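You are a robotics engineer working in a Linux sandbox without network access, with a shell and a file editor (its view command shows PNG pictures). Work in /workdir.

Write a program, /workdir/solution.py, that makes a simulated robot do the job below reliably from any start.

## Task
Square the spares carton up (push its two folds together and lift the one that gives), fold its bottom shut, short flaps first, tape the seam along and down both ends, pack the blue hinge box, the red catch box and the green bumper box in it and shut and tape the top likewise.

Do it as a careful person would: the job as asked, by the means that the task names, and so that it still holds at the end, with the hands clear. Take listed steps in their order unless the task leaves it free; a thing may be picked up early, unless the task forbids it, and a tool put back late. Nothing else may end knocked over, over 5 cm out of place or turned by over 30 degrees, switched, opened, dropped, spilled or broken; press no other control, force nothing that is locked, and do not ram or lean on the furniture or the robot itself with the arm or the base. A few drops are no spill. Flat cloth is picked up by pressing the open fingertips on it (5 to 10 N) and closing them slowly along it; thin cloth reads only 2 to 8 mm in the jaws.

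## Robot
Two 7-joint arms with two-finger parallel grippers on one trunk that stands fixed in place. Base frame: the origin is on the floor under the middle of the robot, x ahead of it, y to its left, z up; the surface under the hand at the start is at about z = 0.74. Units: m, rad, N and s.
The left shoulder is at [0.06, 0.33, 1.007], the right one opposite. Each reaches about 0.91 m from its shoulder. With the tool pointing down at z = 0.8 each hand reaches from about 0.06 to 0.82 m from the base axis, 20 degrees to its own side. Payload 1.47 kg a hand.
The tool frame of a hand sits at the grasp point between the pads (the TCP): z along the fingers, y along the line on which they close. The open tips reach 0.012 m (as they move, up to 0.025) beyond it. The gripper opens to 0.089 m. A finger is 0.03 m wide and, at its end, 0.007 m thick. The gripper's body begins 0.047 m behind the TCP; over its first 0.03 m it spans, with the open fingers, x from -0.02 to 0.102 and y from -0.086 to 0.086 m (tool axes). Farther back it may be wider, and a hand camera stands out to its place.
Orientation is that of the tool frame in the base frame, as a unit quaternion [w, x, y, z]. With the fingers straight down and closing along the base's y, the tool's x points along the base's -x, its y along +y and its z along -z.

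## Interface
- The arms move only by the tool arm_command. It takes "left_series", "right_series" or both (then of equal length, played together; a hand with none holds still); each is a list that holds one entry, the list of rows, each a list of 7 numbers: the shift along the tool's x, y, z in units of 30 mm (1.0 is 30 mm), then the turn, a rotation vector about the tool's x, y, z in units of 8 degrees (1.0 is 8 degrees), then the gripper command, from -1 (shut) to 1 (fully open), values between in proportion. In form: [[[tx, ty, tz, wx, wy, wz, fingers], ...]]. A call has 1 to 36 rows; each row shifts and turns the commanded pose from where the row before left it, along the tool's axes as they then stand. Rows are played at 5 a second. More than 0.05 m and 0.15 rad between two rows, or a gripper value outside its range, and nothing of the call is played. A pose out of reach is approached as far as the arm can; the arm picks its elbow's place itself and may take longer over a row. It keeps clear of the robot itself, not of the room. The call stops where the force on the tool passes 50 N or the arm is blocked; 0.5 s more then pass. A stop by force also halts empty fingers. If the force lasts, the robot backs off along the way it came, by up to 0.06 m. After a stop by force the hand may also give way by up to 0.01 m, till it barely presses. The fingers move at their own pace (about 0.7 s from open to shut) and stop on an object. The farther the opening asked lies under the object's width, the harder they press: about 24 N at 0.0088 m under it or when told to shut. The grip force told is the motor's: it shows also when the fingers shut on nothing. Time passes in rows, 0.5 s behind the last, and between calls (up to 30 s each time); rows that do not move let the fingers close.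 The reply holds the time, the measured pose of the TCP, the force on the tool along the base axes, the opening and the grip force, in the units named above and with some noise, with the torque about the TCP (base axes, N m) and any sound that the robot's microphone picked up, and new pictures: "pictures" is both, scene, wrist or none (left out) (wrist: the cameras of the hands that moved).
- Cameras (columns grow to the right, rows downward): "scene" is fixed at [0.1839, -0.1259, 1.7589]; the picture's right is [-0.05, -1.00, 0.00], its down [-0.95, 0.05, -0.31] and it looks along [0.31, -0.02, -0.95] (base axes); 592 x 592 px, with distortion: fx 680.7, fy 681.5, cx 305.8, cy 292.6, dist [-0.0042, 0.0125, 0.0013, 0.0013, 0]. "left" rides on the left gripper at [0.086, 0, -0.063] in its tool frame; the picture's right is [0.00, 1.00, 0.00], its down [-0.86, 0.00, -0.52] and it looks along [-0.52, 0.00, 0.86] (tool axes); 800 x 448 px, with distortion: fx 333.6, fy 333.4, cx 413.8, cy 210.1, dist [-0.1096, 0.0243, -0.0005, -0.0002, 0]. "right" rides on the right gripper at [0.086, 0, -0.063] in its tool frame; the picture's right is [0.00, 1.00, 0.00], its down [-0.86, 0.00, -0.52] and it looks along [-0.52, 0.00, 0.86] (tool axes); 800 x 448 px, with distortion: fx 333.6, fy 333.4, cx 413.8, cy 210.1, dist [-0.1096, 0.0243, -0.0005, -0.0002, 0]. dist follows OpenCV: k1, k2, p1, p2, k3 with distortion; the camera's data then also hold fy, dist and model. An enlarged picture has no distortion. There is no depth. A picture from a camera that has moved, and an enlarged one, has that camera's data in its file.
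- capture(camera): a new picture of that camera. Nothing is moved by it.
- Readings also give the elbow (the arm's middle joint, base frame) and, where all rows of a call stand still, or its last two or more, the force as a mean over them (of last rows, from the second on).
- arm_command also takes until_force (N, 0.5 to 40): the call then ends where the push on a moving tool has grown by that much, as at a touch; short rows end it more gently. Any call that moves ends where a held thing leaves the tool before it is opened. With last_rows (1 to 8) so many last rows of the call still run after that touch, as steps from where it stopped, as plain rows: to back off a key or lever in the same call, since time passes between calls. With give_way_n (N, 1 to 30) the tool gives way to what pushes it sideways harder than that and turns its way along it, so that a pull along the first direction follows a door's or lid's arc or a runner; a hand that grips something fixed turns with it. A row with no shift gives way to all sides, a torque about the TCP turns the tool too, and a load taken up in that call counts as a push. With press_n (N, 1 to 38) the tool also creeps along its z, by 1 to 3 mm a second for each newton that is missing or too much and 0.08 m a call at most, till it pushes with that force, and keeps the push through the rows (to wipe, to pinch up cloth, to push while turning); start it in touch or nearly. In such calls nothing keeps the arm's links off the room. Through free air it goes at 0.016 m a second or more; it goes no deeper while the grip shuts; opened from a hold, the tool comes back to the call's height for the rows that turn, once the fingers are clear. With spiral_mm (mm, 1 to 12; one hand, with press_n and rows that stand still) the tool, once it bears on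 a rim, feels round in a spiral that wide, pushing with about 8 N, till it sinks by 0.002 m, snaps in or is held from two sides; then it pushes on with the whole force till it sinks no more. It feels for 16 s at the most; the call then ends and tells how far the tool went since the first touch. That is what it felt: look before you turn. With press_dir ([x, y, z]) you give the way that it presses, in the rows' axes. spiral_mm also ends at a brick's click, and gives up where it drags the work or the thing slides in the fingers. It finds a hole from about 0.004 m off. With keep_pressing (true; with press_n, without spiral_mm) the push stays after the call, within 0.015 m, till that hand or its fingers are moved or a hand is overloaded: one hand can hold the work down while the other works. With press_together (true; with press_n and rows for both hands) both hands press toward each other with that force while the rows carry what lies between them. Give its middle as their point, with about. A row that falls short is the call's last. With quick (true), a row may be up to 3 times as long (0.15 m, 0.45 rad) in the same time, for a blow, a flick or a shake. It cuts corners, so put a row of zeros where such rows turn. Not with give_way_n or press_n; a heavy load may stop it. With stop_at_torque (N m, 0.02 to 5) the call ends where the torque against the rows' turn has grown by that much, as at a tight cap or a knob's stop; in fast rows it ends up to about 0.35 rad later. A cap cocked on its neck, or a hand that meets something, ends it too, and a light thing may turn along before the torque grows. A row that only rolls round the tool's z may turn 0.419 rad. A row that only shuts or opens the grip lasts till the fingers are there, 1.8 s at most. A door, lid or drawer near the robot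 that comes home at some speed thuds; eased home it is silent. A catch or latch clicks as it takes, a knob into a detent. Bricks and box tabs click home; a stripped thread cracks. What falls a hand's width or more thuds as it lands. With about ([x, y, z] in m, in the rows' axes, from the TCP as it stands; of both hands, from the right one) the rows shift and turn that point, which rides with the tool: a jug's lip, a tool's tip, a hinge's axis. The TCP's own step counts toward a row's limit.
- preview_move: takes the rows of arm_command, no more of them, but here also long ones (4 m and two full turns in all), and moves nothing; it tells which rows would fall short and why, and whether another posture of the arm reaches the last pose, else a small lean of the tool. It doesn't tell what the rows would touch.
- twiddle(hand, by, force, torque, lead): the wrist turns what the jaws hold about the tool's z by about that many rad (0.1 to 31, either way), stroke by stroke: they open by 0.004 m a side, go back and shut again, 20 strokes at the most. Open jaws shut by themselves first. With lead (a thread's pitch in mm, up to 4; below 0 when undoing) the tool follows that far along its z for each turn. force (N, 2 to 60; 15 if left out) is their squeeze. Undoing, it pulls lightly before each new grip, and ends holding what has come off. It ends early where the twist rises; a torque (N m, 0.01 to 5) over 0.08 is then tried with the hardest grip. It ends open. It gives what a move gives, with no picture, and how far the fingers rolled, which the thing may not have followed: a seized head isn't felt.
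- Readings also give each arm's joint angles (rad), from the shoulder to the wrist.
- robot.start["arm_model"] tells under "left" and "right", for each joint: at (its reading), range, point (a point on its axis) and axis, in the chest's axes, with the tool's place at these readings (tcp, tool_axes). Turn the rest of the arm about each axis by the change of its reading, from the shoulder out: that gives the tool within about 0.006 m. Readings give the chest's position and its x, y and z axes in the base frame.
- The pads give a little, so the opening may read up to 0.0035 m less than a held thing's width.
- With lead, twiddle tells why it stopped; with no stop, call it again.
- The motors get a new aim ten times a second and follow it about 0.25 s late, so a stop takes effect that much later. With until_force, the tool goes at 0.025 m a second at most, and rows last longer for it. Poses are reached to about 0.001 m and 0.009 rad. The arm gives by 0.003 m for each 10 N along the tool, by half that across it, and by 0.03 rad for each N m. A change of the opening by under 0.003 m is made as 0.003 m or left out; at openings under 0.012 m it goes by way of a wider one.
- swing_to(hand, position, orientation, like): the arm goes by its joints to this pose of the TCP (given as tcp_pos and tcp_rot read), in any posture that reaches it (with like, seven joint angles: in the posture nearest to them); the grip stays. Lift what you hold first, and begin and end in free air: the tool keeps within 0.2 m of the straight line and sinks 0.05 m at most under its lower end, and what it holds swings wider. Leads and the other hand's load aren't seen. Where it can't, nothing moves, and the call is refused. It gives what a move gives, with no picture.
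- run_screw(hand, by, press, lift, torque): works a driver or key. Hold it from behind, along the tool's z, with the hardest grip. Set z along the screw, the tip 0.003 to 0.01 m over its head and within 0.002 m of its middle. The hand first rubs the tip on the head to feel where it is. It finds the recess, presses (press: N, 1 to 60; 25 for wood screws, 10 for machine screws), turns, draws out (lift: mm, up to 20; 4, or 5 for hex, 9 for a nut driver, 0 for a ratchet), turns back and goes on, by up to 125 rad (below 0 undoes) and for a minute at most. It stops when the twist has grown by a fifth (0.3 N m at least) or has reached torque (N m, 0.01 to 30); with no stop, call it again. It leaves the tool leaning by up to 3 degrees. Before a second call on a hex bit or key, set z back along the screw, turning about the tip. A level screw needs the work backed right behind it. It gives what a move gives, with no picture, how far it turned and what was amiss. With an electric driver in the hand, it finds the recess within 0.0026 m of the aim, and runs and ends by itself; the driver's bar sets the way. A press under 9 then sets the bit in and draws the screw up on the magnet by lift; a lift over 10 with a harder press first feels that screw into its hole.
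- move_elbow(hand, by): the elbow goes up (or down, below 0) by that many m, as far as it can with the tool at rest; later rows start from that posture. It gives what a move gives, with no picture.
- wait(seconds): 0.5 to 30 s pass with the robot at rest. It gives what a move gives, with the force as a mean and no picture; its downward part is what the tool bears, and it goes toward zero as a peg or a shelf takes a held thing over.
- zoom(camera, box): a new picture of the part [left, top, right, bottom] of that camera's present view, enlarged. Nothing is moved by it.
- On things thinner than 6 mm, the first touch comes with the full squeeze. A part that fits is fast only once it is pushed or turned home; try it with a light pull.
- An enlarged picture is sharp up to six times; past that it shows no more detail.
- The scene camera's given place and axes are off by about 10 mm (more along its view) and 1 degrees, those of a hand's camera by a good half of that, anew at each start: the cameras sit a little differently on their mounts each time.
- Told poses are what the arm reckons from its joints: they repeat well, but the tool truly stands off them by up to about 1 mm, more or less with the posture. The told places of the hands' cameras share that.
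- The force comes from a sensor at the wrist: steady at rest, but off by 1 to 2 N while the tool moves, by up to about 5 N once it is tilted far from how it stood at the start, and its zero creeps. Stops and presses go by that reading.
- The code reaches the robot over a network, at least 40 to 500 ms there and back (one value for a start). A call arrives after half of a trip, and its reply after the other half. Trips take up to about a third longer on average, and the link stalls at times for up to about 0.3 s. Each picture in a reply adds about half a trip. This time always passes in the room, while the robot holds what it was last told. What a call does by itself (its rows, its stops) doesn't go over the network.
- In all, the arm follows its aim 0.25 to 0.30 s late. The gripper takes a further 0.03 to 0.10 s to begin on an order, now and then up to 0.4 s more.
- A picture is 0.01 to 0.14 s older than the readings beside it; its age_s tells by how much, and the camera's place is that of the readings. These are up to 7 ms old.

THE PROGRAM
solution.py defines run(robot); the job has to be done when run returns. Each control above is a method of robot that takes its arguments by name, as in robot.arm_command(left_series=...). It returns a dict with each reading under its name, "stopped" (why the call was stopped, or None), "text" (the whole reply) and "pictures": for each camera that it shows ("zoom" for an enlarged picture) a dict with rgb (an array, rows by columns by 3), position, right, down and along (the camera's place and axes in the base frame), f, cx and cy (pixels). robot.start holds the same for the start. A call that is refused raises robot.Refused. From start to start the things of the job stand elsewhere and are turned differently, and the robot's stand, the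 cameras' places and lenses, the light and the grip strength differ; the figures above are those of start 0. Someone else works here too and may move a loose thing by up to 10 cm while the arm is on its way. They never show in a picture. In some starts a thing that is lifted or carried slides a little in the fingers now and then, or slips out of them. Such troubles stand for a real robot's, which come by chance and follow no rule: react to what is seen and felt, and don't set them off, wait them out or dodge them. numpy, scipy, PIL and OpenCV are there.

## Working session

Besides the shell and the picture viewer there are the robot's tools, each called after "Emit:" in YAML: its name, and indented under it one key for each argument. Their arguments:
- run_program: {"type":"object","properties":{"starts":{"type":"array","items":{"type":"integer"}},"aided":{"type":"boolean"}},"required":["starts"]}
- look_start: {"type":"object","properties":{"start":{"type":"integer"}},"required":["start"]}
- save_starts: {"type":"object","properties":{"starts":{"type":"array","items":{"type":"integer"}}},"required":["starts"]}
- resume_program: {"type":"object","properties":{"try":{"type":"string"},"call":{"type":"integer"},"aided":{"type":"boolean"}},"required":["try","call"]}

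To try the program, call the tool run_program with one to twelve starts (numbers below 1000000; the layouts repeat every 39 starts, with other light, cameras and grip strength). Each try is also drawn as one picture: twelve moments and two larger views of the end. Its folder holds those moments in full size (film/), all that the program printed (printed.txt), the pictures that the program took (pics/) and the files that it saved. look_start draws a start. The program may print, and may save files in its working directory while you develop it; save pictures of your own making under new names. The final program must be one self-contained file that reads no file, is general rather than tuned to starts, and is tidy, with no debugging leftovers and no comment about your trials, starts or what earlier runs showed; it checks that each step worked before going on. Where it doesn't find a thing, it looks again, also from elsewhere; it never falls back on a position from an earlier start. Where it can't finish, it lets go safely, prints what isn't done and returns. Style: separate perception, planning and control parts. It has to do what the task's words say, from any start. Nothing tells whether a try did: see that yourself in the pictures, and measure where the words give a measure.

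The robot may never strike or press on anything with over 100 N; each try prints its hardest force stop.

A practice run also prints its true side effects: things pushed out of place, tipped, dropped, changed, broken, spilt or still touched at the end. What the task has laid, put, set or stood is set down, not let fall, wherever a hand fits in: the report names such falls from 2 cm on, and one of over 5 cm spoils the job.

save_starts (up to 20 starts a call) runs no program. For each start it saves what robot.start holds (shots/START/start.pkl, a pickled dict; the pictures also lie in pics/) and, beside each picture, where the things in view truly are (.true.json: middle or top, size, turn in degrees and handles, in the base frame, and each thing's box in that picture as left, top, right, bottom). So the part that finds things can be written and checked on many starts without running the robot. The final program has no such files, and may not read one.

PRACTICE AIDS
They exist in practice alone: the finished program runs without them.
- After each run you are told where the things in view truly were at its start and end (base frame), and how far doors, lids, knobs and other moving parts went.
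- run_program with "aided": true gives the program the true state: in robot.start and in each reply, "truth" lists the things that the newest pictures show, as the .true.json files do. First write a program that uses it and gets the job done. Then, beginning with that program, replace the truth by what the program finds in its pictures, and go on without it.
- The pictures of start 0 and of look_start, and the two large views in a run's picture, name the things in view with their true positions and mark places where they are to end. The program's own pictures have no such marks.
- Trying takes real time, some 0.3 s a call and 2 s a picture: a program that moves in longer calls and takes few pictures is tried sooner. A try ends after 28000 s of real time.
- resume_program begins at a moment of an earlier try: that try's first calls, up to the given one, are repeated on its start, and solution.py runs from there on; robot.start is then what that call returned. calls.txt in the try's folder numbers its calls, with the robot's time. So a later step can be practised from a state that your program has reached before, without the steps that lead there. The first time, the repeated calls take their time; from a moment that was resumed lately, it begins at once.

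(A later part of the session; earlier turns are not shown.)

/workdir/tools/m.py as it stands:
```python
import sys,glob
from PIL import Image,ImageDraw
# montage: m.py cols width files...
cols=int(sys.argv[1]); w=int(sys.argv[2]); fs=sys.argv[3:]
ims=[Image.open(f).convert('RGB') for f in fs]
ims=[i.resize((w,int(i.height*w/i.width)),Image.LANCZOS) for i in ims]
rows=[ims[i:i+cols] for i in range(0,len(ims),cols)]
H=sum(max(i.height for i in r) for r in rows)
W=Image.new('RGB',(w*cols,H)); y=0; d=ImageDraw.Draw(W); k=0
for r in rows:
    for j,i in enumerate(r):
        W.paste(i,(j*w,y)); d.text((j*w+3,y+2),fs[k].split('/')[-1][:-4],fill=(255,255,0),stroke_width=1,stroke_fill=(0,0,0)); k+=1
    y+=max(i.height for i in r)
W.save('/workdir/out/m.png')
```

```bash
cd /workdir && ls runs | tail -15
```

```text
100_start214
100_start216
100_start217
100_start218
100_start219
101_start220
101_start221
101_start223
101_start225
101_start227
101_start228
101_start229
101_start230
101_start231
101_start232
```

```bash
cd /workdir && python3 tools/judge.py 101 2>&1 | tail -30
```

```text
101_start220 432 calls 1043.2 s | The carton is packed, and taped at the bottom and the top.
      bottom up@259 s=0.71 down [64, 62] bare [0, 0, 0] | upright@480 s=0.70 down [98, 98] bare [0, 0, 0]
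101_start221 429 calls 976.8 s | The carton is packed, and taped at the bottom and the top.
      bottom up@258 s=0.74 down [64, 62] bare [0, 0, 0] | upright@477 s=0.75 down [98, 98] bare [0, 0, 0]
101_start223 529 calls 1272.7 s | The carton is packed, and taped at the bottom and the top.
      bottom up@236 s=0.73 down [64, 60] bare [0, 0, 0] | upright@581 s=0.68 down [98, 98] bare [0, 0, 0]
101_start225 448 calls 1188.5 s | The carton is packed, and taped at the bottom and the top.
      bottom up@272 s=0.72 down [64, 62] bare [0, 0, 0] | upright@500 s=0.68 down [98, 98] bare [0, 0, 0]
101_start227 443 calls 971.4 s | The carton is packed, and taped at the bottom and the top.
      bottom up@279 s=0.69 down [64, 62] bare [0, 0, 0] | upright@492 s=0.67 down [98, 98] bare [0, 0, 0]
101_start228 406 calls 946.6 s | The carton is packed, and taped at the bottom and the top.
      bottom up@236 s=0.67 down [64, 62] bare [0, 0, 0] | upright@454 s=0.65 down [98, 98] bare [0, 0, 0]
101_start229 478 calls 1258.0 s | The carton is packed, and taped at the bottom and the top.
      bottom up@326 s=0.67 down [66, 62] bare [0, 0, 0] | upright@530 s=0.72 down [98, 98] bare [0, 0, 0]
101_start230 179 calls 358.0 s | : squaring the carton, shutting and taping the bottom, turning the carton over, packing the boxes, shutting and taping the top, taking the hands away.
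      
101_start231 454 calls 1027.0 s | The carton is packed, and taped at the bottom and the top.
      bottom up@290 s=0.73 down [64, 62] bare [0, 0, 0] | upright@502 s=0.74 down [98, 98] bare [0, 0, 0]
101_start232 427 calls 1069.7 s | The carton is packed, and taped at the bottom and the top.
      bottom up@262 s=0.69 down [64, 62] bare [0, 0, 0] | upright@475 s=0.68 down [98, 98] bare [0, 0, 0]
```

View /workdir/out/m.png

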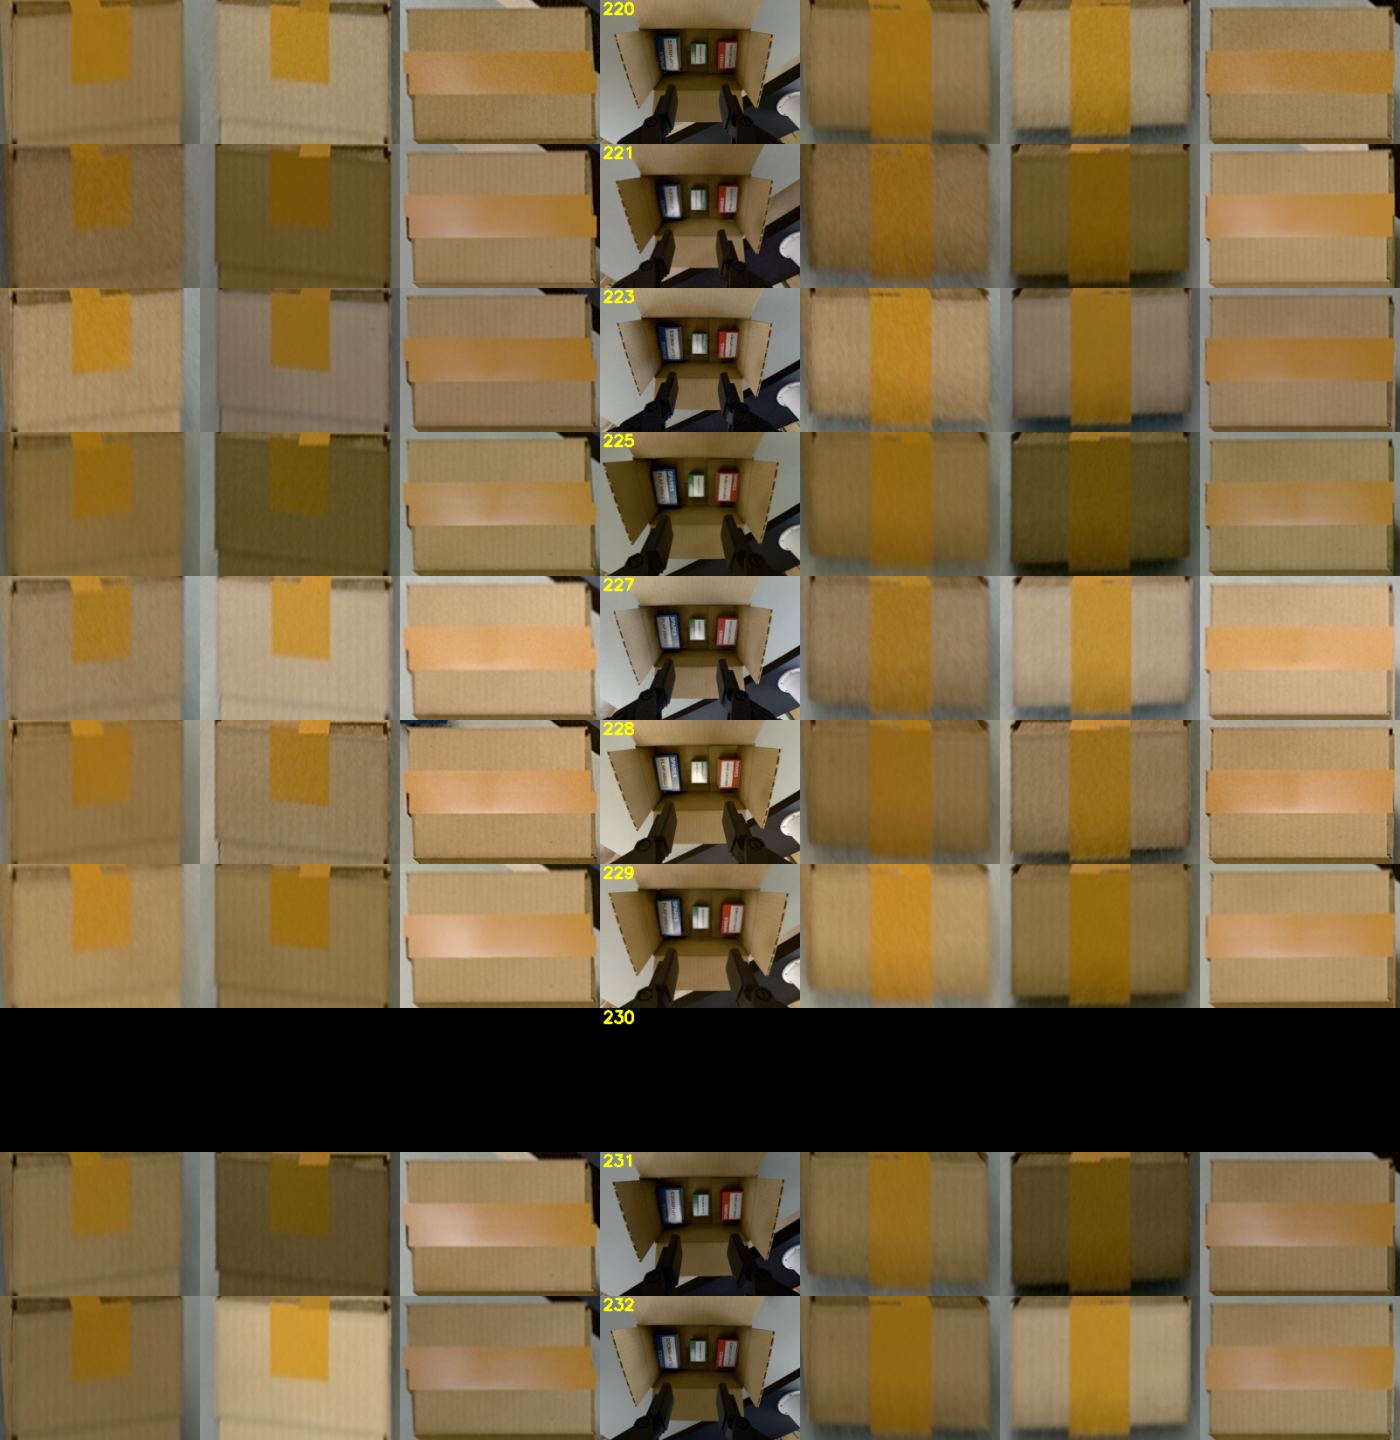

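```bash
cd /workdir; ls runs/101_start230 runs/101_start230/pics | head -150; cat runs/101_start230/printed.txt; cut -c1-200 runs/101_start230/calls.txt | tail -110
```

```text
runs/101_start230:
calls.txt
film
film.png
pics
printed.txt
solution.py

runs/101_start230/pics:
000_left.json
000_left.png
000_right.json
000_right.png
000_scene.json
000_scene.png
006_left.json
006_left.png
008_right.json
008_right.png
011_left.json
011_left.png
012_right.json
012_right.png
014_left.json
014_left.png
015_right.json
015_right.png
019_right.json
019_right.png
025_left.json
025_left.png
029_left.json
029_left.png
040_left.json
040_left.png
045_left.json
045_left.png
049_left.json
049_left.png
060_left.json
060_left.png
064_left.json
064_left.png
067_left.json
067_left.png
078_left.json
078_left.png
095_left.json
095_left.png
096_right.json
096_right.png
122_left.json
122_left.png
123_right.json
123_right.png
130_left.json
130_left.png
131_right.json
131_right.png
134_left.json
134_left.png
135_right.json
135_right.png
137_left.json
137_left.png
138_right.json
138_right.png
140_left.json
140_left.png
141_right.json
141_right.png
144_left.json
144_left.png
145_right.json
145_right.png
147_left.json
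147_left.png
148_right.json
148_right.png
150_left.json
150_left.png
151_right.json
151_right.png
154_left.json
154_left.png
155_right.json
155_right.png
157_left.json
157_left.png
158_right.json
158_right.png
160_left.json
160_left.png
161_right.json
161_right.png
163_left.json
163_left.png
164_right.json
164_right.png
167_left.json
167_left.png
168_right.json
168_right.png
170_left.json
170_left.png
171_right.json
171_right.png
173_left.json
173_left.png
174_right.json
174_right.png
177_left.json
177_left.png
178_right.json
178_right.png
180_left.json
180_left.png
181_right.json
181_right.png
183_left.json
183_left.png
184_right.json
184_right.png
187_left.json
187_left.png
188_right.json
188_right.png
190_left.json
190_left.png
191_right.json
191_right.png
193_left.json
193_left.png
194_right.json
194_right.png
196_left.json
196_left.png
197_right.json
197_right.png
200_left.json
200_left.png
201_right.json
201_right.png
203_left.json
203_left.png
204_right.json
204_right.png
206_left.json
206_left.png
207_right.json
Stopped while squaring the carton: the green box was nowhere to be seen. Not done: squaring the carton, shutting and taping the bottom, turning the carton over, packing the boxes, shutting and taping the top, taking the hands away.
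70 167.5 s arm_command
71 168.6 s arm_command
72 169.7 s arm_command
73 173.6 s arm_command
74 174.9 s arm_command
75 178.1 s arm_command
76 178.3 s capture
77 178.6 s capture
78 183.1 s arm_command
79 184.6 s arm_command
80 187.3 s arm_command
81 188.4 s arm_command
82 189.5 s arm_command
83 190.7 s arm_command
84 191.8 s arm_command
85 193.1 s arm_command
86 194.3 s arm_command
87 195.7 s arm_command
88 196.9 s arm_command
89 198.3 s arm_command
90 199.4 s arm_command
91 200.5 s arm_command
92 203.6 s arm_command
93 207.1 s arm_command
94 210.1 s arm_command
95 212.6 s arm_command
96 213.8 s arm_command
97 215.7 s arm_command
98 218.9 s arm_command
99 219.1 s capture
100 219.3 s capture
101 222.8 s arm_command
102 225.3 s arm_command
103 228.8 s arm_command
104 233.5 s arm_command
105 236.4 s arm_command
106 236.5 s capture
107 236.8 s capture
108 241.2 s arm_command
109 241.4 s capture
110 241.7 s capture
111 248.1 s arm_command
112 248.3 s capture
113 248.5 s capture
114 252.4 s arm_command
115 252.6 s capture
116 252.9 s capture
117 257.3 s arm_command
118 257.4 s capture
119 257.7 s capture
120 262.9 s arm_command
121 263.0 s capture
122 263.3 s capture
123 267.7 s arm_command
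124 267.8 s capture
125 268.1 s capture
126 274.4 s arm_command
127 274.6 s capture
128 274.9 s capture
129 278.5 s arm_command
130 278.7 s capture
131 278.9 s capture
132 283.3 s arm_command
133 283.4 s capture
134 283.7 s capture
135 288.6 s arm_command
136 288.7 s capture
137 288.9 s capture
138 293.6 s arm_command
139 293.7 s capture
140 294.0 s capture
141 298.9 s arm_command
142 299.1 s capture
143 299.3 s capture
144 302.8 s arm_command
145 303.0 s capture
146 303.3 s capture
147 307.3 s arm_command
148 307.5 s capture
149 307.7 s capture
150 312.6 s arm_command
151 312.8 s capture
152 313.1 s capture
153 317.5 s arm_command
154 317.6 s capture
155 317.9 s capture
156 324.3 s arm_command
157 324.5 s capture
158 324.7 s capture
159 327.9 s arm_command
160 328.0 s capture
161 328.3 s capture
162 332.3 s arm_command
163 332.5 s capture
164 332.7 s capture
165 337.9 s arm_command
166 338.1 s capture
167 338.3 s capture
168 342.7 s arm_command
169 342.8 s capture
170 343.1 s capture
171 349.4 s arm_command
172 349.6 s capture
173 349.8 s capture
174 353.4 s arm_command
175 353.5 s capture
176 353.8 s capture
177 357.6 s arm_command
178 357.8 s capture
179 358.0 s capture
```

```bash
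cd /workdir && P=runs/101_start230/pics; python3 tools/m.py 3 520 $P/095_left.png $P/096_right.png $P/122_left.png $P/123_right.png $P/130_left.png $P/131_right.png $P/134_left.png $P/137_left.png $P/140_left.png $P/144_left.png $P/147_left.png $P/150_left.png
```

```text
(no output)
```

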